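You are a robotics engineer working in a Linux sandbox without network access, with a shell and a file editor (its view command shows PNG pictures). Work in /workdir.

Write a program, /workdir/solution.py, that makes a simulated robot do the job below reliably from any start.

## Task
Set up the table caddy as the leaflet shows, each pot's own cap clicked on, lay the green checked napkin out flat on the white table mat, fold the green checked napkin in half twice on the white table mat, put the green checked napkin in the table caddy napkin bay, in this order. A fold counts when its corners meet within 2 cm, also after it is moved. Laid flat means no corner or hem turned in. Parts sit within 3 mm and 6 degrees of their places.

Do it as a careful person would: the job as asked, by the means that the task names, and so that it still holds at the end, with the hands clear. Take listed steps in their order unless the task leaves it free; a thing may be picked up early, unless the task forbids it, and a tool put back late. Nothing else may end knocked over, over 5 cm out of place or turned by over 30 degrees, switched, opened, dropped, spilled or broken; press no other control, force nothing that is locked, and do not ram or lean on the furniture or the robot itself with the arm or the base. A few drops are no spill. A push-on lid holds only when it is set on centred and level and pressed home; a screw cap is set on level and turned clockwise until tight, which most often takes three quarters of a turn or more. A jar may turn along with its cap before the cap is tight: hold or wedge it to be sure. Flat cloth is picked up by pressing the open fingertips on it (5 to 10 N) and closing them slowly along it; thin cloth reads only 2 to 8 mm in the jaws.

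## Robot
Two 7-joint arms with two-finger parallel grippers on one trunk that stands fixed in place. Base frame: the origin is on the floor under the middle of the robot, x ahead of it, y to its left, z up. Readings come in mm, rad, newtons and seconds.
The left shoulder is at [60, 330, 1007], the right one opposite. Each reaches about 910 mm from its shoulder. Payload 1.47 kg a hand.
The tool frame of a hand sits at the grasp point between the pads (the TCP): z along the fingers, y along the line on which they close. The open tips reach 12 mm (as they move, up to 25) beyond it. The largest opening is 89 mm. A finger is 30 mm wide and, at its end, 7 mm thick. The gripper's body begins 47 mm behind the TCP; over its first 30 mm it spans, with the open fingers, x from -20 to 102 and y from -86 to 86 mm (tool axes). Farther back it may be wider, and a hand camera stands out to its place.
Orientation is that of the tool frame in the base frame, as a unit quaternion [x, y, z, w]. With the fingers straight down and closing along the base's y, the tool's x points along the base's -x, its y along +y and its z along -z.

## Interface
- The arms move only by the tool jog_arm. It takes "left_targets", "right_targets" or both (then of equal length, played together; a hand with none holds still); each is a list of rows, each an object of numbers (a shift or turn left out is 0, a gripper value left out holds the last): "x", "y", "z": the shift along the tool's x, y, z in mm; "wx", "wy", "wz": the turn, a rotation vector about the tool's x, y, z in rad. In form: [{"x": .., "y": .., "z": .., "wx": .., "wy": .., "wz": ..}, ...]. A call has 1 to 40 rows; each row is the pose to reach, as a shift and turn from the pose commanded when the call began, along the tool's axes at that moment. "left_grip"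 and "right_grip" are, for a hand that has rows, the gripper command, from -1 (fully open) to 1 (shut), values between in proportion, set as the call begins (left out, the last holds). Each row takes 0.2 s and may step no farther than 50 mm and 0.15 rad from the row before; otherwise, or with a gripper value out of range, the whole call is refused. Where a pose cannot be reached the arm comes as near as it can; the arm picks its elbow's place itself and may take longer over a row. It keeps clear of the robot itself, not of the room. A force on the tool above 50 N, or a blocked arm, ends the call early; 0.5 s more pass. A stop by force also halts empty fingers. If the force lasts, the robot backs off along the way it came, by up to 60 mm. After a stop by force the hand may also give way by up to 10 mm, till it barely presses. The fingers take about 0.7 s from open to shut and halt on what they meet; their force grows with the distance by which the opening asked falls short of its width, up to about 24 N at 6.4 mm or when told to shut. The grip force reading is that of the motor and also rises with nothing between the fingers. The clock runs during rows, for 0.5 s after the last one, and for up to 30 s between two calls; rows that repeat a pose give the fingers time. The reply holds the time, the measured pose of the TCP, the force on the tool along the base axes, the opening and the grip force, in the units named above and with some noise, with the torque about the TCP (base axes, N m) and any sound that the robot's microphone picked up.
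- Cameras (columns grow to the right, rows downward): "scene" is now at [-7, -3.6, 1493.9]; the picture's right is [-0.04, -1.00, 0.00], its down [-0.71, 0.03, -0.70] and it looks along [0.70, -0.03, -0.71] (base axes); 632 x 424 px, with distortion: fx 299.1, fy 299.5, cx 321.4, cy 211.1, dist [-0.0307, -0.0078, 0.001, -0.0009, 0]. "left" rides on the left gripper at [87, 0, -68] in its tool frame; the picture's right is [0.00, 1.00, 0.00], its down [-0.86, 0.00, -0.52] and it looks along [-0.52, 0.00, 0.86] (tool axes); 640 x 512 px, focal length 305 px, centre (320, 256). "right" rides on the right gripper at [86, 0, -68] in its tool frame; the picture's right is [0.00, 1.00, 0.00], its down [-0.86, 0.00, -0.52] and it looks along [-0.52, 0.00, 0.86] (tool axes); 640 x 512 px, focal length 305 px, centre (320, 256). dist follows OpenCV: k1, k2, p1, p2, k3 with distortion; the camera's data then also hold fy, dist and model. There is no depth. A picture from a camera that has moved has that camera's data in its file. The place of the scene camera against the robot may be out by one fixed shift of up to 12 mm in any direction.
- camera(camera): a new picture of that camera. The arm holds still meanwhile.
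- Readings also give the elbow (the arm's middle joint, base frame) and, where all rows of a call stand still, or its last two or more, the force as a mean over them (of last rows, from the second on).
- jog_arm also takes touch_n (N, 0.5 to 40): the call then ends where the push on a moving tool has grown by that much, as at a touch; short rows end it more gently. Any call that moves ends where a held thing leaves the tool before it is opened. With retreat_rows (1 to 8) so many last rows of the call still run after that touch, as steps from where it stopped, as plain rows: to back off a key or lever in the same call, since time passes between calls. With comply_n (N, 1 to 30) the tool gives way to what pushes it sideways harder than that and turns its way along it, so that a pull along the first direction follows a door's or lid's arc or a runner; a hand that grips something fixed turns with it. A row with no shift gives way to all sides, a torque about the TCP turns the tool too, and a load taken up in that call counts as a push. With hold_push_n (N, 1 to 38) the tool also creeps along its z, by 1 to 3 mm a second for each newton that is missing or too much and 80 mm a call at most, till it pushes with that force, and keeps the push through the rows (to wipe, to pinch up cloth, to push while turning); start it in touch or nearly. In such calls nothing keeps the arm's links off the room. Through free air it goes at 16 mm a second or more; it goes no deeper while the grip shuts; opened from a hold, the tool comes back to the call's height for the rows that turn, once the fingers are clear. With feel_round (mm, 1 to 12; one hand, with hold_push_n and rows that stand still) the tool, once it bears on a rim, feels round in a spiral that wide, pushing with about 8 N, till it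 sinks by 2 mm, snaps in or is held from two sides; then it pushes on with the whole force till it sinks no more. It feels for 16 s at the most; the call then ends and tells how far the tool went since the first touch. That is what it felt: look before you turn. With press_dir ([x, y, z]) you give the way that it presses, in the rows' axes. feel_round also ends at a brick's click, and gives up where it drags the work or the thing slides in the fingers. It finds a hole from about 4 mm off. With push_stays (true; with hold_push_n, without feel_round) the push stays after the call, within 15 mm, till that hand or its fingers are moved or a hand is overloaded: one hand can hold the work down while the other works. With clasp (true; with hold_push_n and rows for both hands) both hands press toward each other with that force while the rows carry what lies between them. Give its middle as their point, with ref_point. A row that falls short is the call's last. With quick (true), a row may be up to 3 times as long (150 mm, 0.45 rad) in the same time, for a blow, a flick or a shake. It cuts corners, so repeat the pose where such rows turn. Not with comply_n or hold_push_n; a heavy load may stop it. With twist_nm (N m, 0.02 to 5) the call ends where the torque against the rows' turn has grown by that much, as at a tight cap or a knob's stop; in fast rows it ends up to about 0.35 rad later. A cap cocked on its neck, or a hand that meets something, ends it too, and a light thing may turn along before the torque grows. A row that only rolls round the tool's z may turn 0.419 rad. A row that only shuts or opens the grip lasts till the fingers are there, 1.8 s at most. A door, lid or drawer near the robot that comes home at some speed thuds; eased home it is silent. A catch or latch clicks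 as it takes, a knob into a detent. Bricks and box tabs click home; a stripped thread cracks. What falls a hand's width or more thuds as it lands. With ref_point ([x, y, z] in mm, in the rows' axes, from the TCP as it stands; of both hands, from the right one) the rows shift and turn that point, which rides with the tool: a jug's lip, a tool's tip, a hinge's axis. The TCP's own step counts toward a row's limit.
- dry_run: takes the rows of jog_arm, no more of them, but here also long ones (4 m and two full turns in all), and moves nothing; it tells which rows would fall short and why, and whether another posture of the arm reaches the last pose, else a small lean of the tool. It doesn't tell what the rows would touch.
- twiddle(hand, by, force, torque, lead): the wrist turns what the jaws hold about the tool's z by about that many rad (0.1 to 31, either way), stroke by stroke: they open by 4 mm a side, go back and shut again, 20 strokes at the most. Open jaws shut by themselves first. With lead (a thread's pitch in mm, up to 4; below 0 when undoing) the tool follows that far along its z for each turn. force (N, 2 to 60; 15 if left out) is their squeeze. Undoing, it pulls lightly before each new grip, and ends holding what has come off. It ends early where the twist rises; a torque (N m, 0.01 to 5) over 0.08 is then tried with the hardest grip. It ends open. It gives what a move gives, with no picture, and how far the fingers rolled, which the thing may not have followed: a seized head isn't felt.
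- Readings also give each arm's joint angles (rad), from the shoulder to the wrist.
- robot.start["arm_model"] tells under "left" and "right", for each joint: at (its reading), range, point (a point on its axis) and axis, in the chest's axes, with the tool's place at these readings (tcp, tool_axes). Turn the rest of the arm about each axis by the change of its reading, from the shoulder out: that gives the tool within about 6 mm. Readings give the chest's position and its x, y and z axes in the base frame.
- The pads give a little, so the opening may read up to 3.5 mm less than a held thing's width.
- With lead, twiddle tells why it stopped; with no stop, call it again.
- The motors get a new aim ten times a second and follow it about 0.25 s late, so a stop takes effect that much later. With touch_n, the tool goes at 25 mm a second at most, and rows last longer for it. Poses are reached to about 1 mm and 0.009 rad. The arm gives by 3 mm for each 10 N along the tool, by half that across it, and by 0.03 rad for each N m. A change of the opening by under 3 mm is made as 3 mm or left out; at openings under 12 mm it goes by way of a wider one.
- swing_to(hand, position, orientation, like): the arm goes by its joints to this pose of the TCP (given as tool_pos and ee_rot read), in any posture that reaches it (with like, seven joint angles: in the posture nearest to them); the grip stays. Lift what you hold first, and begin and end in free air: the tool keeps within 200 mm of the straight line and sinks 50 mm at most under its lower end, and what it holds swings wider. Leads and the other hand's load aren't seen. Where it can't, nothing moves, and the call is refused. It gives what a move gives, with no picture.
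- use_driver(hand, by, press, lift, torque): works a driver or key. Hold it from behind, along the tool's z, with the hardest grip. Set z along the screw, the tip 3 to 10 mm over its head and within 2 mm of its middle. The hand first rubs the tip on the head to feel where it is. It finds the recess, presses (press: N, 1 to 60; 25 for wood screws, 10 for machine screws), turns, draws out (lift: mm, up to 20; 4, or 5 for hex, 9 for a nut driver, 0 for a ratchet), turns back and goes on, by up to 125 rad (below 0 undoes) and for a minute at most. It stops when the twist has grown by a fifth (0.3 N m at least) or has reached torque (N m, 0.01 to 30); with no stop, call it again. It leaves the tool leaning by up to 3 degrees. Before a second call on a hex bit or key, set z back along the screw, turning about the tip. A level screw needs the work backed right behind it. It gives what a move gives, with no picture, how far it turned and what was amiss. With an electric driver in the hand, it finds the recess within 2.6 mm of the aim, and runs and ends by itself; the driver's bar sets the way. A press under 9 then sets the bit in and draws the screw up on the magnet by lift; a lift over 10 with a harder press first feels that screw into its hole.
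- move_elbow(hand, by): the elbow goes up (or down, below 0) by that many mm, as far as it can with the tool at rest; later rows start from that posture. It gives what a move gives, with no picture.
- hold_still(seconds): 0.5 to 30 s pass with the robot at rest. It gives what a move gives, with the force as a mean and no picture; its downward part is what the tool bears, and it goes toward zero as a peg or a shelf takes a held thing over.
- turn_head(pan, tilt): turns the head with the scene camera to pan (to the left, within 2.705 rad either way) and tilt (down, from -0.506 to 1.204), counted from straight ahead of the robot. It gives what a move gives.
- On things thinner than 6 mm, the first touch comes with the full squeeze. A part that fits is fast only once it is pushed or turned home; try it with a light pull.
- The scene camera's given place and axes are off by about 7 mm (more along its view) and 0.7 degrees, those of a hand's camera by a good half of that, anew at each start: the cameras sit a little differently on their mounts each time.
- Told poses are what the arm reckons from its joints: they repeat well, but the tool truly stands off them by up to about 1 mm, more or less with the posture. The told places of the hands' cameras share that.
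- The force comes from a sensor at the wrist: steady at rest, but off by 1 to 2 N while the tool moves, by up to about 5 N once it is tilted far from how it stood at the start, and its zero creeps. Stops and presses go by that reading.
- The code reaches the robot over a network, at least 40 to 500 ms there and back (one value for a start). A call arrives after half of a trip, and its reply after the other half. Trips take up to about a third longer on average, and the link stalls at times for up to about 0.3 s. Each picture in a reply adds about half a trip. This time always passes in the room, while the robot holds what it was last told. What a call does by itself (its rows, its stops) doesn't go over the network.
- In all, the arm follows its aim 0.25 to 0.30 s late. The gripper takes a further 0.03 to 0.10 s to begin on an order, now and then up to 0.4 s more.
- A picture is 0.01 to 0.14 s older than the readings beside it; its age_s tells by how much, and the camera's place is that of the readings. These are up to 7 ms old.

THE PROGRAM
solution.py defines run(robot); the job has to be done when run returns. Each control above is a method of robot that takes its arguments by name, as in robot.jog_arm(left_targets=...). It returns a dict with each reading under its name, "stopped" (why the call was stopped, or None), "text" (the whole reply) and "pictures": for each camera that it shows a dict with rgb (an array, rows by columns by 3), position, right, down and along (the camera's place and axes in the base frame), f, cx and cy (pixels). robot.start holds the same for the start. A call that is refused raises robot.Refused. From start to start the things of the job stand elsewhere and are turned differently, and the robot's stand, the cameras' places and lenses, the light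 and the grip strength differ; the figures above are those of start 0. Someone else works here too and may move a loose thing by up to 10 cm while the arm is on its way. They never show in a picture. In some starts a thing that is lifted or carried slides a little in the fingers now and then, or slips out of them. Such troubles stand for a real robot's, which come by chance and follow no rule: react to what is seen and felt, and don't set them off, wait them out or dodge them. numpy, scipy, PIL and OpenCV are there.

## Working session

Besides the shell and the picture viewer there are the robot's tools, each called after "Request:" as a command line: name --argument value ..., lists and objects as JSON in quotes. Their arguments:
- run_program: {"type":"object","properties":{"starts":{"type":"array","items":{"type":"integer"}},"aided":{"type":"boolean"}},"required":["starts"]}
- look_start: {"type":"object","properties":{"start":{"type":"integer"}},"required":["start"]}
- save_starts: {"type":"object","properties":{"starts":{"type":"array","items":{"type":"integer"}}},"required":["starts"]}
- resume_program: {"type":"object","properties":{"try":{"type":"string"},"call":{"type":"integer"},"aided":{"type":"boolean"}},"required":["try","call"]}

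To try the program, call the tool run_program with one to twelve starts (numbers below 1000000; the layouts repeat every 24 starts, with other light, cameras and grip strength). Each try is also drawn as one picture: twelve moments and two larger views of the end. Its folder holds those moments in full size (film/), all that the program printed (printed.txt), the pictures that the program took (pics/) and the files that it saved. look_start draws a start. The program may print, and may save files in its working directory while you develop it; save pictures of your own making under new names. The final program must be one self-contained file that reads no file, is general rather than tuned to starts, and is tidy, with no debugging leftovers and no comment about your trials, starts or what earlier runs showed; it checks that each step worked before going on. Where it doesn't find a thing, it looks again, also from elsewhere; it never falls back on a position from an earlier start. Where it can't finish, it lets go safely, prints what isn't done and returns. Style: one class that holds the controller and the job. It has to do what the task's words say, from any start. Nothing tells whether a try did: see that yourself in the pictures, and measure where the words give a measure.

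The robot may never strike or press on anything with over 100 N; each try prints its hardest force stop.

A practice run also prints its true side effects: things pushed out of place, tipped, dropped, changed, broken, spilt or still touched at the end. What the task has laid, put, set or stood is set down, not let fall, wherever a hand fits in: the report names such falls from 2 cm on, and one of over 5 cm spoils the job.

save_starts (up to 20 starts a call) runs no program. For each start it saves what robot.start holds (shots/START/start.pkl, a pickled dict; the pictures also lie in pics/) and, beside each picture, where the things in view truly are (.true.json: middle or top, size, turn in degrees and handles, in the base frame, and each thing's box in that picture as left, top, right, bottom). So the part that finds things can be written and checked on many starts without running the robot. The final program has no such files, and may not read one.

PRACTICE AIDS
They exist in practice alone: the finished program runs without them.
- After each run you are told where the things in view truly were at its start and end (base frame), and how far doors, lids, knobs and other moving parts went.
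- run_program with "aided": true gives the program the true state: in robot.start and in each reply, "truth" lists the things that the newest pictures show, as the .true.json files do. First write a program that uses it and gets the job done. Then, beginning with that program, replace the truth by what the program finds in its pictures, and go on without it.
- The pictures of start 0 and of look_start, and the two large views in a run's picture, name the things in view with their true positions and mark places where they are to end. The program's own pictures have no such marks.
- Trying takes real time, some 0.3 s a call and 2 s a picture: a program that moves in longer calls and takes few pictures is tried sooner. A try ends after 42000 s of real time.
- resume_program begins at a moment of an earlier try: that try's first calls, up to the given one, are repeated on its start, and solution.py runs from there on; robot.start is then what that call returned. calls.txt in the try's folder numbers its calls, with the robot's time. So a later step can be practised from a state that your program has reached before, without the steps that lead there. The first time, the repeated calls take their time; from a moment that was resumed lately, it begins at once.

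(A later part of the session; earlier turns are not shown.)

```bash
cd /workdir && cat src/g_napkin.py src/z_job.py dev/hook.py tools/build.sh
```

```text
    # ------------------------------------------------------------------ the napkin

    def draw_out(self, choice):
        """Take a tip of the heap in the left hand and trail the napkin over the mat like a kite."""
        _, outline = self.see_napkin(self.mat + (0, 200))
        tips = self.tips(outline)
        tip, way = tips[choice % len(tips)]
        yaw = way - 30
        self.pinch(LEFT, tip - 20 * toward(way), yaw, 44)
        x, y = self.mat - (75, 0)
        self.move({LEFT: [moved(pose(self.at(LEFT), 900, yaw), -45 * toward(way)), pose((x, y - 150), 1180, 65),
                          pose((x, y - 120), 1140, 65), pose((x, y + 20), 1080, 65), pose((x, y + 295), 770, 60)]})
        self.check_cloth([LEFT])

    def open_out(self):
        """Hold the kite's far hem too and lay the napkin down away from the robot, which bares a second corner."""
        _, outline = self.see_napkin(self.mat - (75, -20))
        tail = outline[np.linalg.norm(outline - self.at(LEFT)[:2], axis=1).argmax()]
        along = unit(self.walk(outline, tail, 90) - self.walk(outline, tail, 20))
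        inward = toward(heading(along) + 90)
        straight = 90
        while straight < 200 and abs((self.walk(outline, tail, straight + 10) - self.walk(outline, tail, 50)) @ inward) < 12:
            straight += 10
        self.pinch(RIGHT, self.walk(outline, tail, max(80, straight - 35)) + 15 * inward, heading(along), 50)
        y, yaws = self.mat[1] + 60, (30, 10)
        self.carry_cloth([[moved(self.at(h), (-15, 0, 120)) for h in HANDS], self.abreast(610, y, 1050, 290, yaws)])
        apart = self.stretch(420) - 8
        self.carry_cloth([self.abreast(self.edge + dx, y + dy, z, apart, yaws) for dx, dy, z in
                          ((-25, 0, 1010), (-25, 0, 950), (95, 0, 890), (285, 10, 790), (345, 10, 760))], 38)
        self.move({RIGHT: [moved(self.at(RIGHT), (-25, -10, 60))]}, 60, wait=1)

    def take_second_corner(self):
        _, outline = self.see_napkin(self.mat - (45, 0))
        corner = outline[outline[:, 0].argmin()]
        hem = heading(self.walk(outline, corner, -110) - self.walk(outline, corner, -20))
        self.pinch(RIGHT, corner + 20 * toward(hem) + 30 * toward(hem - 90), hem, 44)
        self.carry_cloth([[moved(self.at(LEFT), (-60, -20, 150)), moved(self.at(RIGHT), (20, -60, 150))],
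                          self.abreast(700, self.lane() + 25, 1085, 260, (90, 90))])

    def lay_toward_robot(self):
        """Lay the napkin down from two held corners and let these hang off the table's edge, where they straighten."""
        apart = self.stretch(350) - 5
        poses = [self.abreast(self.edge + dx, self.lane() + 25, z, apart, (90, 90)) for dx, z in
                 ((355, 1085), (305, 1050), (245, 990), (100, 800), (-8, 756), (-38, 765), (-33, 830), (92, 900))]
        self.carry_cloth(poses[:5], 35)
        self.move(dict(zip(HANDS, zip(*poses[5:]))), 36, 30, wait=1)
        self.park()

    def lane(self):
        """The y of the napkin's middle: as near the mat's as the caddy leaves room for."""
        middle, inward = self.caddy
        side = max((middle + depth * toward(inward) + 107 * toward(inward + 90))[1] for depth in (-40, 242))
        return max(self.mat[1] + 5, side + NAPKIN / 2 + 12)

    def see_corners(self, x, y=None):
        return self.corners(*self.see_napkin((x - 20, (self.lane() if y is None else y) - 15)))

    def pull_onto_mat(self):
        (_, far), _ = self.see_corners(self.edge + 150)
        across = unit(far[0] - far[1])
        ahead = toward(heading(across) - 90)
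        goal = np.array([self.mat[0] + NAPKIN - MAT / 2 + 10 - 25, self.lane()])
        half = gap(*far) / 2 - 24
        self.slide({h: (corner - 25 * (ahead + SIDE[h] * across), goal + (0, SIDE[h] * half))
                    for h, corner in zip(HANDS, far)}, {h: 0 for h in HANDS})
        self.park()

    def lay_flat(self):
        self.draw_out(0)
        self.open_out()
        self.take_second_corner()
        self.lay_toward_robot()
        self.pull_onto_mat()

    def hang_over_edge(self, corners, y):
        """Slide the napkin till its near hem hangs a little over the table's edge, square to it."""
        near, far = corners
        across = unit(near[0] - near[1])
        half = gap(*near) / 2 - 22
        self.slide({h: (near[i] + 42 * unit(far[i] - near[i]) - 22 * SIDE[h] * across,
                        (self.edge - OVERHANG + 42, y + SIDE[h] * half)) for i, h in enumerate(HANDS)},
                   {h: SIDE[h] * 90 for h in HANDS})
        self.park()

    def fold(self, corners, y):
        """Carry the near corners over onto the far ones."""
        self.hang_over_edge(corners, y)
        (near, far), _ = self.see_corners(self.edge + 150, y)
        self.scoop({h: near[i][1] - 17 * SIDE[h] for i, h in enumerate(HANDS)})
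        ends = {h: far[i] - (OVERHANG - 3, 17 * SIDE[h]) for i, h in enumerate(HANDS)}
        tilt = next((t for t in range(10, SCOOP_TILT) if all(
            self.posture(h, self.slanted(h, x + 12, y, RELEASE_Z, t))[0] < 622 for h, (x, y) in ends.items())), SCOOP_TILT)
        paths = {}
        for hand, end in ends.items():
            start = self.at(hand)
            paths[hand] = [self.slanted(hand, *(start[:2] + (end - start[:2]) * share), RELEASE_Z + height,
                                        SCOOP_TILT + (tilt - SCOOP_TILT) * min(share / 0.6, 1))
                           for share, height in ((0.12, 40), (0.36, 110), (0.52, 112), (0.85, 36), (1, 0))]
        self.move(paths, step=22, span=None)
        self.check_cloth(HANDS)
        self.move({h: [moved(path[-1], shift) for shift in ((8, 0, 10), (12, 0, 45), (-30, 0, 110))]
                   for h, path in paths.items()}, RELEASE_OPENING, 20, None, wait=2)
        self.park()

    def turn_strip(self, corners, y):
        """Slide the once folded napkin round till its right end points at the robot."""
        left, right = corners.mean(0)
        start, goal = (left + right) / 2, np.array([self.edge + NAPKIN / 2 + 25, y])
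        half, way = gap(left, right) / 2 - 32, heading(left - right)
        paths = {LEFT: [], RIGHT: []}
        for share in np.linspace(0, 1, 10):
            middle = start + (goal - start) * (min(share * 4, 1), share) + (0, 35 * np.sin(np.pi * share))
            yaw = way * (1 - share)
            for hand, lean in ((LEFT, min(77 * share, 35)), (RIGHT, 30 + 10 * share)):
                paths[hand].append(self.standing(middle + SIDE[hand] * half * toward(yaw), yaw, lean * toward(yaw)))
        self.drag(paths, WIDE, 10)
        self.move({h: [raised(q, 85) for q in path[-3::-3]] for h, path in paths.items()}, span=None)
        self.park()

    def put_in_bay(self, corners):
        near, far = corners
        y = near.mean(0)[1]
        self.slide({RIGHT: (near.mean(0) + 42 * unit((far - near).sum(0)), (self.edge - OVERHANG + 42, y))}, {RIGHT: -90})
        (near, far), _ = self.see_corners(self.edge + 80, y)
        self.scoop({RIGHT: near.mean(0)[1]})
        x, y = self.at(RIGHT)[:2]
        self.move({RIGHT: [self.slanted(RIGHT, x + 45, y, 830, 25), self.slanted(RIGHT, x + 110, y, 925, 0)]}, step=25, span=None)
        middle, inward = self.caddy
        bay, leftward = middle + WELLS_TO_BAY * toward(inward), toward(inward + 90)

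        def over_bay(offset, z, tilt):
            q = self.slanted(RIGHT, x, y, z, tilt)
            return pose(bay + offset * leftward, z, q[3] + inward + 90, np.linalg.norm(q[4:]) * toward(heading(q[4:]) + inward + 90))

        end = OVERHANG - 5 - NAPKIN / 4
        self.move({RIGHT: [over_bay(150, 935, 0), over_bay(110, 905, 0), over_bay(30, 825, 20), over_bay(end, 766, 28)]},
                  step=25, span=635)
        self.check_cloth([RIGHT])
        self.move({RIGHT: [over_bay(end - 15, 795, 28), over_bay(end - 20, 880, 28)]}, 30, 25, 635, wait=2)

    def do_napkin(self):
        self.park()
        self.find_mat()
        self.lay_flat()
        self.fold(self.see_corners(self.mat[0])[0], self.lane())
        y = self.lane() - 35
        self.turn_strip(self.see_corners(self.mat[0])[0], y)
        self.fold(self.see_corners(self.edge + 190, y)[0], y)
        self.put_in_bay(self.see_corners(self.edge + 200, y)[0])

    # ------------------------------------------------------------------ the job

    def let_go(self):
        """Set down what the hands hold and take them clear."""
        if self.carried and self.width(RIGHT) > 30:
            taken = self.carried[1]
            self.rise([RIGHT], 860)
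            self.move({RIGHT: [pose(taken, 860, taken[3], taken[4:]), raised(taken, 18)]}, span=None)
            self.shift({RIGHT: -30 * UP}, 8, touch_n=4)
        self.carried = None
        self.grip(RIGHT, 58)
        self.rise(HANDS, 880)

    def attempt(self, step, tries, *args):
        """Do a step, starting it over from a new look if it goes wrong."""
        for tries_left in reversed(range(tries)):
            try:
                return step(*args)
            except RuntimeError as trouble:
                print('Trouble:', trouble)
                self.let_go()
                if not tries_left:
                    raise

    def set_up_caddy(self):
        self.swing(LEFT, pose((680, 390), 900, 0))
        self.swing(RIGHT, self.view_from((660, -340, 1060), -70))
        self.attempt(self.survey, 2)
        if ('pot', 'white') in self.parts and ('pot', 'green') in self.parts:
            self.board_yaw = np.clip(heading(self.parts['pot', 'green'] - self.parts['pot', 'white']), -25, 25)
        for step in (self.put_pot, self.put_cap):
            for colour in COLOURS:
                self.attempt(step, 5, colour)

    def run(self):
        steps = [('set up the caddy', self.set_up_caddy)]
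        for done, (_, step) in enumerate(steps):
            try:
                step()
            except RuntimeError:
                print('Not done:', ', '.join(name for name, _ in steps[done:]))
                return
        print('Done.')


def run(robot):
    CaddyJob(robot).run()


# ---- development only
import pickle, sys, builtins, traceback
np.set_printoptions(precision=1, suppress=True, linewidth=200, legacy='1.25')
LOG = open('log.txt', 'w')
def log(*a): LOG.write(' '.join(map(str, a)) + '\n'); LOG.flush()
def print(*a): log('>>>', *a); builtins.print(*a)
def chain():
    f, out = sys._getframe(2), []
    while f:
        if f.f_code.co_name not in ('call', 'jog', 'attempt', 'run', 'look', '<module>') and isinstance(f.f_locals.get('self'), CaddyJob): out.append(f.f_code.co_name)
        f = f.f_back
    return out
class Dev(CaddyJob):
    n = 0; calls = 0; truth = {}; tag = None
    def call(self, name, **a):
        try: r = super().call(name, **a)
        except RuntimeError as e: log('   ! REFUSED', str(e)[:200]); raise
        self.calls += 1; S = self.state
        self.truth = {**self.truth, **{t['name']: t for t in r.get('truth') or []}}
        notes = [l[:110] for l in r['text'].split('\n') if l != 'taken' and 'as much as was asked' not in l and not l.startswith(('time', 'left_', 'right_', 'chest', 'head', 'left joints', 'right joints', 'stops so', 'hardest press', 'the force on the tool changed'))]
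        if name != 'camera':
            hs = [h for h in HANDS if h + '_targets' in a or a.get('hand') == h]
            log(f"#{self.calls} t={S['time']:.0f} {'<'.join(chain()[:2])}", *[f"{h[0]}{self.at(h).round().astype(int).tolist()} w={self.width(h)} Fz={S[h+'_force'][2]} e={round(S[h+'_elbow'][1])}".replace(', ', ',') for h in hs], *['! ' + l for l in notes])
            if S['left_elbow'][1] > 385 and LEFT in hs: log('   ! ELBOW', S['left_elbow'], S['left_joint angles'])
        return r
    def look(self):
        pic = super().look(); self.n += 1; name = self.tag or chain()[0]; self.tag = None
        pickle.dump({'pic': self.state['pictures'][RIGHT], 'truth': self.state.get('truth'), 'mount': self.mount, 'read': {k: v for k, v in self.state.items() if k not in ('pictures', 'truth', 'text', 'arm_model')}}, open(f'p{self.n:02d}_{name}.pkl', 'wb'))
        t = [t for t in self.state.get('truth') or [] if 'napkin' in t['name'] and 'own_corners' in t]
        log(f'   look p{self.n:02d}_{name} after #{self.calls}')
        if t and self.mat is not None: log('   napkin', name, t[0]['own_corners'], t[0]['lies_open'], t[0]['top_z'])
        return pic
    def confirm(self, pic, kind, colour, foot, reach=7., rise=0.):
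        r = super().confirm(pic, kind, colour, foot, reach, rise)
        if chain()[0] not in ('calibrate', 'track_caddy', 'find_parts'): log('   confirm', kind, colour, np.array(foot), '->', r, round(float(self.fit(pic, kind, foot, reach, rise)[1]), 2))
        return r
    def calibrate(self, pics): super().calibrate(pics); log('   mount', self.mount)
    def find_parts(self, pics): super().find_parts(pics); log('   caddy', self.caddy, {k[1][0] + k[0]: v[:2] for k, v in self.parts.items()})
    def wanted_turn(self, *a):
        r = super().wanted_turn(*a)
        if a: log('   turn', round(r, 1))
        return r
def run(robot):
    job = Dev(robot)
    try: main(job)
    except Exception: log(traceback.format_exc()); builtins.print('CRASH', traceback.format_exc()[-60:])
def main(job): job.run()
# build.sh [final | extra dev files...]
cd /workdir
if [ "$1" = final ]; then cat src/*.py > solution.py; else cat src/*.py dev/hook.py "$@" > solution.py; fi
python3 -m py_compile solution.py && wc -l solution.py
```

```bash
cd /workdir && cat src/c_sight.py src/d_caddy.py
```

```text
    # ------------------------------------------------------------------ sight

    def look(self):
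        """A picture from the right hand's camera, with the log of its colours and the hand's state."""
        told = self.call('camera', camera=RIGHT)['pictures'][RIGHT]
        return self.remounted({
            'told': np.array([told[k] for k in ('position', 'right', 'down', 'along')], float),
            'lens': np.array([[told['f'], 0, told['cx']], [0, told.get('fy', told['f']), told['cy']], [0, 0, 1]]),
            'dist': np.array(told.get('dist', np.zeros(5)), float),
            'log': np.log(cv2.GaussianBlur(told['rgb'].astype(np.float32), (0, 0), 0.7) + 12),
            'hand': self.frame(RIGHT), 'opening': self.width(RIGHT)}, self.mount)

    @staticmethod
    def remounted(pic, mount):
        """The picture with its camera's place corrected by a shift and a turn (as a shift at 300 mm)."""
        axes = pic['told'][1:]
        return {**pic, 'eye': pic['told'][0] + mount[:3] @ axes,
                'axes': Rotation.from_rotvec(mount[3:] / 300).as_matrix() @ axes}

    @staticmethod
    def view_from(eye, yaw, lean=31):
        """The pose that puts the camera at a place; with the full lean it looks straight down."""
        q = pose(eye, eye[2], yaw, lean * toward(yaw))
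        return moved(q, -attitude(q).apply(CAMERA))

    @staticmethod
    def project(pic, points):
        seen = (points - pic['eye']) @ pic['axes'].T
        x, y = (np.clip(seen[..., i] / np.maximum(seen[..., 2], 1), -2, 2) for i in (0, 1))
        k1, k2, p1, p2, k3 = pic['dist']
        r = x * x + y * y
        bent = np.stack([x * k + 2 * p1 * x * y + p2 * (r + 2 * x * x), y * k + p1 * (r + 2 * y * y) + 2 * p2 * x * y], -1)
        return bent * pic['lens'].diagonal()[:2] + pic['lens'][:2, 2]

    @staticmethod
    def rays(pic, pixels):
        flat = cv2.undistortPoints(np.asarray(pixels, float)[:, None], pic['lens'], pic['dist'])[:, 0]
        return flat @ pic['axes'][:2] + pic['axes'][2]

    @staticmethod
    def sample(image, pixels):
        pixels = np.asarray(pixels, np.float32)
        values = cv2.remap(image, pixels.reshape(-1, pixels.shape[-2], 2), None, cv2.INTER_LINEAR,
                           borderMode=cv2.BORDER_REPLICATE)
        return values.reshape(pixels.shape[:-1] + image.shape[2:])

    def in_view(self, pic, points):
        """Which points lie in the picture and are not behind the hand's own fingers."""
        pixels = self.project(pic, points)
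        rows, columns = pic['log'].shape[:2]
        clear = (pixels > 2).all(-1) & (pixels < [columns - 3, 0.91 * rows]).all(-1)
        tcp, turn = pic['hand']
        eye, way = (pic['eye'] - tcp) @ turn.as_matrix(), (points - pic['eye']) @ turn.as_matrix()
        for face in (17, 6, -6, -17):
            _, across, along = np.moveaxis(eye + way * (face - eye[0]) / np.minimum(way[..., :1], -1e-3), -1, 0)
            beside = np.abs(across) - pic['opening'] / 2
            clear &= ~((along < TIP) & (beside > -1.5) & (beside < 12 + 0.8 * (TIP - along)))
        return clear

    def plan_view(self, pic, image, z):
        """The image laid on the table grid at a height, and which of the grid the picture shows."""
        points = np.dstack([GRID, np.full(GRID.shape[:2], z)])
        return self.sample(image, self.project(pic, points)), self.in_view(pic, points)

    @staticmethod
    def tint(pic, colour):
        """How much each pixel has a part's colour, from 0 to 1."""
        red, green, blue = np.moveaxis(pic['log'], 2, 0)
        if colour == 'white':
            share = np.minimum((blue - np.median(blue) - 0.35) / 0.2, (blue - red + 0.5) / 0.15)
        else:
            share = (red - green - 0.45) / 0.15 if colour == 'red' else (green - red - 0.02) / 0.12
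        return np.clip(share, 0, 1).astype(np.float32)

    @staticmethod
    def ring_mean(plan, inner, outer):
        size = int(outer / CELL) + 1
        radius = np.hypot(*np.mgrid[-size:size + 1, -size:size + 1]) * CELL
        kernel = ((radius >= inner) & (radius <= outer)).astype(np.float32)
        return cv2.filter2D(plan.astype(np.float32), -1, kernel / kernel.sum())

    def top_map(self, pics, kind, colour, foot):
        """For each place, how well such a thing's top fits there in all pictures that show the place."""
        z, maps = foot + SHAPES[kind][-1][0][1], []
        for pic in pics:
            if kind == 'well':
                plan, shown = self.plan_view(pic, pic['log'][..., 1], z)
                fits = np.minimum(2 * (self.ring_mean(plan, 20, 25) - self.ring_mean(plan, 10, 17)), 1)
            else:
                plan, shown = self.plan_view(pic, self.tint(pic, colour), z)
                filled = cv2.morphologyEx(plan, cv2.MORPH_CLOSE, np.ones((13, 13)))
                fits = self.ring_mean(filled, 0, 14) - 0.7 * self.ring_mean(plan, 19, 24)
            maps.append(np.where(self.ring_mean(shown, 0, 18) > 0.8, fits, 9))
        views = np.sum(np.array(maps) < 9, axis=0)
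        weight = np.select([views == 0, views < min(2, len(pics))], [0, 0.3 if kind == 'pot' else 0.8], 1)
        return (np.maximum(np.min(maps, axis=0), 0) * weight).astype(np.float32)

    def outline(self, pic, kind, foot, turn):
        """Pixels along a round thing's visible edges, and their outward normals."""
        pixels, normals = np.zeros((0, 2)), np.zeros((0, 2))
        for piece in SHAPES[kind]:
            rings = foot + turn.apply(np.vstack([radius * CIRCLE + z * UP for radius, z in piece]))
            hull = cv2.convexHull(self.project(pic, rings).astype(np.float32))[:, 0]
            sides = np.roll(hull, -1, axis=0) - hull
            ends = np.r_[0, np.cumsum(np.linalg.norm(sides, axis=1))]
            walked = np.arange(0, ends[-1], 2.5)
            side = np.searchsorted(ends, walked, 'right') - 1
            along = sides[side] / np.diff(ends)[side, None]
            edge, outward = hull[side] + along * (walked - ends[side])[:, None], along[:, ::-1] * [1, -1]
            bare = (pixels @ outward.T - (edge * outward).sum(1) > -1).any(1)
            pixels, normals = np.vstack([pixels[bare], edge]), np.vstack([normals[bare], outward])
        return pixels, normals

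    def fit(self, pic, kind, foot, reach, rise=0., turn=Rotation.identity()):
        """Move a thing's outline onto the picture's edges. Returns its foot and the edges' support."""
        guess = foot = np.array(foot, float)
        for scale in (1, 0.4, 0.12):
            if not self.in_view(pic, foot + turn.apply(SHAPES[kind][-1][0][1] * UP + 12 * CIRCLE)).any():
                return foot, 0.
            pixels, normals = self.outline(pic, kind, foot, turn)
            sight = foot + turn.apply(0.7 * SHAPES[kind][0][-1][1] * UP) - pic['eye']
            depth = sight @ pic['axes'][2]
            points = pic['eye'] + self.rays(pic, pixels) * depth
            shown = self.in_view(pic, points)
            if shown.mean() < 0.5:
                return foot, 0.
            pixels, normals, points = pixels[shown], normals[shown], points[shown]
            slopes = np.array([((self.project(pic, points + axis) - pixels) * normals).sum(1) for axis in np.eye(3)])
            steps = np.linspace(-scale, scale, 15)
            shifts = np.stack(np.meshgrid(steps * reach, steps * reach, steps * rise if rise else 0), -1).reshape(-1, 3)
            shifts[:, :2] += shifts[:, 2:] * sight[:2] / sight[2]
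            offsets = shifts @ slopes
            line = np.arange(offsets.min() - 1, offsets.max() + 1, 0.25)
            half = max(0.7, reach * scale * pic['lens'][0, 0] / depth / 7)
            outer, inner = (self.sample(pic['log'], pixels[:, None] + (line + d)[:, None] * normals[:, None])
                            for d in (half, -half))
            contrast = np.linalg.norm(outer - inner, axis=2)
            edges = contrast / (contrast + 0.3)
            support = edges[np.arange(len(pixels)), np.rint((offsets - line[0]) * 4).astype(int)].mean(1)
            best = np.argmax(support - 0.005 * np.linalg.norm(foot + shifts - guess, axis=1))
            foot = foot + shifts[best]
        return foot, support[best]

    def match(self, pic, kind, colour, foot, reach, rise=0.):
        """The foot of such a thing near a place, and by how much the picture bears it out."""
        foot, support = self.fit(pic, kind, foot, reach, rise)
        top = foot + SHAPES[kind][-1][0][1] * UP

        def ring(image, radius):
            return self.sample(image, self.project(pic, top + radius * CIRCLE)).mean()

        if kind == 'well':
            likely = ring(pic['log'][..., 1], 22) - ring(pic['log'][..., 1], 15) > 0.2
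        else:
            likely = ring(self.tint(pic, colour), 13.3) > 0.3
        return foot, max(support - 0.27, 0) if likely else 0

    def confirm(self, pic, kind, colour, foot, reach=7., rise=0.):
        """The thing's exact foot if the picture shows it near there, else None."""
        foot, merit = self.match(pic, kind, colour, foot, reach, rise)
        return foot if merit else None

    def hole_heading(self, pic, colour, foot):
        """The direction from a cap's middle to its hole, or to one of its ring of holes."""
        count, distance = CAP_HOLES[colour]
        ring = np.c_[toward(np.arange(360.)).T, np.zeros(360)]
        points = foot + 14 * UP + (distance + np.linspace(-1, 1, 5))[:, None, None] * ring
        shade = self.sample(pic['log'].mean(2), self.project(pic, points)).mean(0).reshape(count, -1).mean(0)
        return float(np.argmin(gaussian_filter1d(shade, 6, mode='wrap') - gaussian_filter1d(shade, 25, mode='wrap')))

    # ------------------------------------------------------------------ finding the caddy and its parts

    def slot(self, index, kind=None):
        """The foot of what tops a well, or of such a thing once it is there."""
        middle, inward = self.caddy
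        z = {'well': RIM, 'sunk pot': FLOOR, 'cap': CAP_SEAT}[kind or self.slots[index]]
        return np.r_[middle + (1 - index) * WELL_PITCH * toward(inward + 90), z]

    def find_caddy(self, pics):
        """Search for the row of wells, with what stands in them. Returns whether it was found."""
        feet = {'well': RIM, 'sunk pot': FLOOR, 'cap': CAP_SEAT}
        maps = [self.top_map(pics, kind, colour, feet[kind]) for kind, colour in zip(self.slots, COLOURS)]
        best = (0.3, None)
        for inward in range(-60, 61, 2):
            dx, dy = toward(inward + 90) * WELL_PITCH / CELL
            row = np.prod([cv2.warpAffine(m, np.array([[1, 0, k * dy], [0, 1, k * dx]]), m.shape[::-1])
                           for m, k in zip(maps, (-1, 0, 1))], axis=0) ** (1 / 3)
            if row.max() > best[0]:
                best = (row.max(), (GRID.reshape(-1, 2)[row.argmax()], inward))
        if best[1] is None:
            return False
        self.caddy = best[1]
        return any(self.track_caddy(pic, 2) for pic in pics)

    def track_caddy(self, pic, least):
        """Correct the caddy's place if the picture shows at least so many wells' tops near it."""
        found = {i: self.confirm(pic, self.slots[i], COLOURS[i], self.slot(i)) for i in range(3)}
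        found = {i: foot[:2] for i, foot in found.items() if foot is not None}
        if len(found) < least:
            return False
        inward = heading(found[min(found)] - found[max(found)]) - 90 if len(found) > 1 else self.caddy[1]
        self.caddy = (np.mean([xy - (1 - i) * WELL_PITCH * toward(inward + 90) for i, xy in found.items()], axis=0), inward)
        return True

    def find_parts(self, pics):
        """Search for the pots and caps that are still loose."""
        self.parts = {}
        for index, colour in enumerate(COLOURS):
            pot = self.slot(index)
            for kind in {'well': ('pot', 'cap'), 'sunk pot': ('cap',), 'cap': ()}[self.slots[index]]:
                tops = self.top_map(pics, kind, colour, BOARD)
                tops[np.linalg.norm(GRID - pot[:2], axis=2) < 35] = 0
                best = 0
                for _ in range(5):
                    likeness, foot = tops.max(), np.r_[GRID.reshape(-1, 2)[tops.argmax()], BOARD]
                    tops[np.linalg.norm(GRID - foot[:2], axis=2) < 25] = 0
                    found = [self.match(pic, kind, colour, foot, 10) for pic in pics if likeness > 0.25]
                    merit = likeness * sum(merit for _, merit in found)
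                    if merit > best:
                        best, self.parts[kind, colour] = merit, np.median([f for f, m in found if m], axis=0)
                pot = self.parts.get((kind, colour), pot)

    def calibrate(self, pics):
        """Work out how the camera sits on the hand from how the wells and parts agree between pictures."""
        things = [('well', None, self.slot(i)) for i in range(3)] + [(*key, foot) for key, foot in self.parts.items()]
        feet = np.array([foot for _, _, foot in things])
        tops = np.array([SHAPES[kind][0][-1][1] * UP for kind, _, _ in things])
        for reach in (10, 4):
            sightings = []
            for pic in (self.remounted(p, self.mount) for p in pics):
                found = {i: self.confirm(pic, kind, colour, feet[i], reach) for i, (kind, colour, _) in enumerate(things)
                         if self.in_view(pic, feet[i] + tops[i] + 20 * CIRCLE).all()}
                sightings += [(pic, i, self.project(pic, foot + tops[i])) for i, foot in found.items() if foot is not None]

            def misfit(v):
                points = np.c_[v[6:].reshape(-1, 2), feet[:, 2]] + tops
                return np.concatenate([v[:6] / 15] + [self.project(self.remounted(pic, v[:6]), points[i]) - pixel
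                                                      for pic, i, pixel in sightings])

            solution = least_squares(misfit, np.r_[self.mount, feet[:, :2].ravel()], loss='soft_l1', f_scale=0.5).x
            self.mount, feet[:, :2] = solution[:6], solution[6:].reshape(-1, 2)

    def survey(self, need=None):
        """Look at the caddy and the loose parts from three sides, and from elsewhere while one is missing."""
        self.rise([RIGHT], 880)
        for aside in ((0, 0), (0, -90), (10, 130), (-50, 290)):
            pics = []
            for eye, yaw, lean in (((660, -340, 1060), -70, 31), ((720, -460, 1040), 0, 22), ((690, -270, 1060), 90, 22)):
                self.move({RIGHT: [self.view_from(moved(np.array(eye, float), aside), yaw, lean)]},
                          None if self.carried else WIDE, span=None)
                pics.append(self.look())
            if not self.find_caddy(pics) and (need is None or self.caddy is None):
                continue
            self.find_parts(pics)
            if not self.mount.any():
                self.calibrate(pics)
                pics = [self.remounted(pic, self.mount) for pic in pics]
                self.find_caddy(pics)
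                self.find_parts(pics)
            if need is None or need in self.parts:
                return
        raise RuntimeError('the %s was not found' % (' '.join(need[::-1]) if need else 'caddy'))

    # ------------------------------------------------------------------ pots and caps

    def grip_pose(self, point, goal, turn):
        """The least tilted pose that grips a round part at a point and, turned, also reaches its goal."""
        for tilt in range(0, 36, 2):
            for swerve in (0, -15, 15, -30, -45, -60):
                yaw = self.board_yaw + swerve
                ends = [pose(p, p[2], a, tilt * toward(a)) for p, a in ((point, yaw), (goal, yaw + turn))]
                if all(self.posture(RIGHT, raised(q, dz))[0] < 618 for q in ends for dz in (0, 90)):
                    return ends[0]
        raise RuntimeError('a part is out of reach')

    def wanted_turn(self, pic=None, colour=None, foot=None, usual=None):
        """How far a part is to be turned: from the board's way to the caddy's, a cap with its holes in line."""
        usual = self.caddy[1] + 90 - self.board_yaw if usual is None else usual
        if pic is None:
            return usual
        holes = self.caddy[1] - 90 - self.hole_heading(pic, colour, foot)
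        return usual + wrap(holes - usual, 360 / CAP_HOLES[colour][0])

    def held_foot(self):
        tcp, turn = self.frame(RIGHT)
        return tcp + turn.apply(self.carried[0])

    def carrying_pose(self, foot, turn=0.):
        """The pose that brings the held part's foot to a place, turned about the vertical."""
        q = self.at(RIGHT)
        q = pose(foot, foot[2], q[3] + turn, np.linalg.norm(q[4:]) * toward(heading(q[4:]) + turn))
        return moved(q, attitude(q).apply(TIP * UP - self.carried[0]))

    def check_held(self):
        if not 30 < self.width(RIGHT) < 40:
            raise RuntimeError('the part is not in the fingers')

    def pick_part(self, kind, colour):
        """Grip a loose pot or cap. Returns how far it is to be turned."""
        if (kind, colour) not in self.parts:
            self.survey((kind, colour))
        foot = self.parts.pop((kind, colour))
        hold = (27 if kind == 'pot' else 2) * UP
        goal = self.slot(COLOURS.index(colour), 'sunk pot' if kind == 'pot' else 'cap') + hold
        turn = self.wanted_turn()
        q = self.grip_pose(foot + hold, goal, turn)
        hover = pose(q, foot[2] + (100 if kind == 'pot' else 75), q[3], q[4:])
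        self.rise([RIGHT], 850)
        self.move({RIGHT: [pose(q, max(hover[2], 850), q[3], q[4:]), hover]}, 58, span=None)
        pic = self.look()
        foot = self.confirm(pic, kind, colour, foot, 8, 12)
        if foot is None:
            raise RuntimeError(f'the {colour} {kind} is not where it was seen')
        level = min((TABLE, BOARD, RIM), key=lambda z: abs(z - foot[2]))
        if abs(level - foot[2]) < 5:
            foot = pic['eye'] + (foot - pic['eye']) * (level - pic['eye'][2]) / (foot[2] - pic['eye'][2])
            foot = self.fit(pic, kind, foot, 3)[0]
        if kind == 'cap':
            turn = self.wanted_turn(pic, colour, foot)
        q = self.grip_pose(foot + hold, goal, turn)
        q = raised(q, 0 if kind == 'pot' else 13 * np.sin(np.radians(np.linalg.norm(q[4:]))))
        self.move({RIGHT: [raised(q, 45 if kind == 'pot' else 24)]}, step=30, span=None)
        if kind == 'pot':
            blocked = self.shift({RIGHT: q[:3] - self.at(RIGHT)[:3]}, 8, touch_n=5)
        else:
            self.shift({RIGHT: q[:3] - self.at(RIGHT)[:3] - (8 if foot[2] < RIM + 5 else 0) * UP}, 12, touch_n=3)
            blocked = self.at(RIGHT)[2] > q[2] + 5
            if foot[2] < RIM + 5:
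                self.shift({RIGHT: 3.5 * UP})
        if blocked:
            raise RuntimeError(f'the fingers met something above the {colour} {kind}')
        self.grip(RIGHT, 0)
        self.check_held()
        tcp, tool = self.frame(RIGHT)
        self.carried = (tool.inv().apply(foot - tcp) * [1, 0, 1], q)
        return turn

    def carry(self, foot, turn, low):
        """Take the held part to a place, at the low height where no pot stands in the way."""
        start = self.held_foot()
        way = np.linspace(start[:2], foot[:2], 30)
        pots = [xy for (kind, _), xy in self.parts.items() if kind == 'pot']
        pots += [self.slot(i) for i in range(3) if self.slots[i] != 'well']
        z = 826 if any(gap(p, pot) < 50 for p in way for pot in pots) else low
        self.move({RIGHT: [self.carrying_pose(np.r_[start[:2], max(z, start[2])]),
                           self.carrying_pose(np.r_[foot[:2], z], turn)]}, step=35, span=None)
        self.check_held()

    def seat_part(self, kind, colour, turn):
        """Put the held pot in its well, or the held cap on its pot, and let go."""
        index = COLOURS.index(colour)
        rim, seat, push = (RIM, FLOOR, 6) if kind == 'pot' else (FLOOR + 60, CAP_SEAT + 1, 13)
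        yaw = self.at(RIGHT)[3] + turn - self.caddy[1]
        for _ in range(4):
            aim = yaw + self.caddy[1]
            self.carry(self.slot(index)[:2] - 34 * toward(aim), aim - self.at(RIGHT)[3], rim + 20)
            pic = self.look()
            target = self.confirm(pic, self.slots[index], colour, self.slot(index), 9)
            if target is None:
                self.survey()
                self.move({RIGHT: [pose(self.slot(index), 900, aim, np.linalg.norm(self.carried[1][4:]) * toward(aim))]}, span=None)
                continue
            self.track_caddy(pic, 1)
            foot, support = self.fit(pic, kind, self.held_foot(), 6, 9)
            if support > 0.25:
                tcp, tool = self.frame(RIGHT)
                self.carried = (tool.inv().apply(foot - tcp), self.carried[1])
            turn = self.wanted_turn(pic, colour, foot, 0.) if kind == 'cap' else 0.
            self.move({RIGHT: [self.carrying_pose(np.r_[target[:2], z], turn) for z in (foot[2], rim + 4)]}, step=25, span=None)
            self.shift({RIGHT: np.r_[target[:2], seat - 4] - self.held_foot()}, 9, touch_n=push)
            if self.held_foot()[2] > seat + 4:
                self.shift({RIGHT: 0 * UP}, 2, hold_push_n=max(push, 10), press_dir=self.press_down(RIGHT), feel_round=4)
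            self.check_held()
            if self.held_foot()[2] < seat + 4:
                self.grip(RIGHT, 52)
                self.carried = None
                return
        raise RuntimeError(f'the {colour} {kind} did not go into its place')

    def put_pot(self, colour):
        index = COLOURS.index(colour)
        self.seat_part('pot', colour, self.pick_part('pot', colour))
        self.rise([RIGHT], 850)
        if self.confirm(self.look(), 'sunk pot', colour, self.slot(index, 'sunk pot'), 6) is None:
            raise RuntimeError(f'the {colour} pot is not standing in its well')
        self.slots[index] = 'sunk pot'

    def put_cap(self, colour):
        """Set a cap on its pot, turn its holes in line and press it till it clicks."""
        index = COLOURS.index(colour)
        turn = self.pick_part('cap', colour)
        self.heard_snap = False
        self.seat_part('cap', colour, turn)
        q = self.at(RIGHT)
        for tries_left in (2, 1, 0):
            self.rise([RIGHT], 860)
            pic = self.look()
            foot = self.confirm(pic, 'cap', colour, self.slot(index, 'cap') + UP, 6)
            if foot is None:
                raise RuntimeError(f'the {colour} cap is not sitting on its pot')
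            turn = self.wanted_turn(pic, colour, foot, 0.)
            if abs(turn) < 3.5 or not tries_left:
                break
            self.move({RIGHT: [pose(foot, q[2] + dz, q[3], q[4:]) for dz in (30, 0)]}, step=25, span=None)
            self.grip(RIGHT, 0)
            q = pose(foot, q[2], q[3] + turn, np.linalg.norm(q[4:]) * toward(heading(q[4:]) + turn))
            self.move({RIGHT: [q]}, span=None)
            self.grip(RIGHT, 52)
        self.move({RIGHT: [pose(foot, foot[2] + dz, q[3]) for dz in (45, 19)]}, 0, step=25, span=625, wait=2)
        for force in (30, 40, 40):
            self.shift({RIGHT: -24 * UP}, 14, touch_n=force)
            pressed = self.at(RIGHT)[2] < CAP_SEAT + 18
            if self.heard_snap:
                break
        self.rise([RIGHT], 860)
        if not (self.heard_snap and pressed):
            self.parts['cap', colour] = foot
            raise RuntimeError(f'the {colour} cap did not click on')
        self.slots[index] = 'cap'
```

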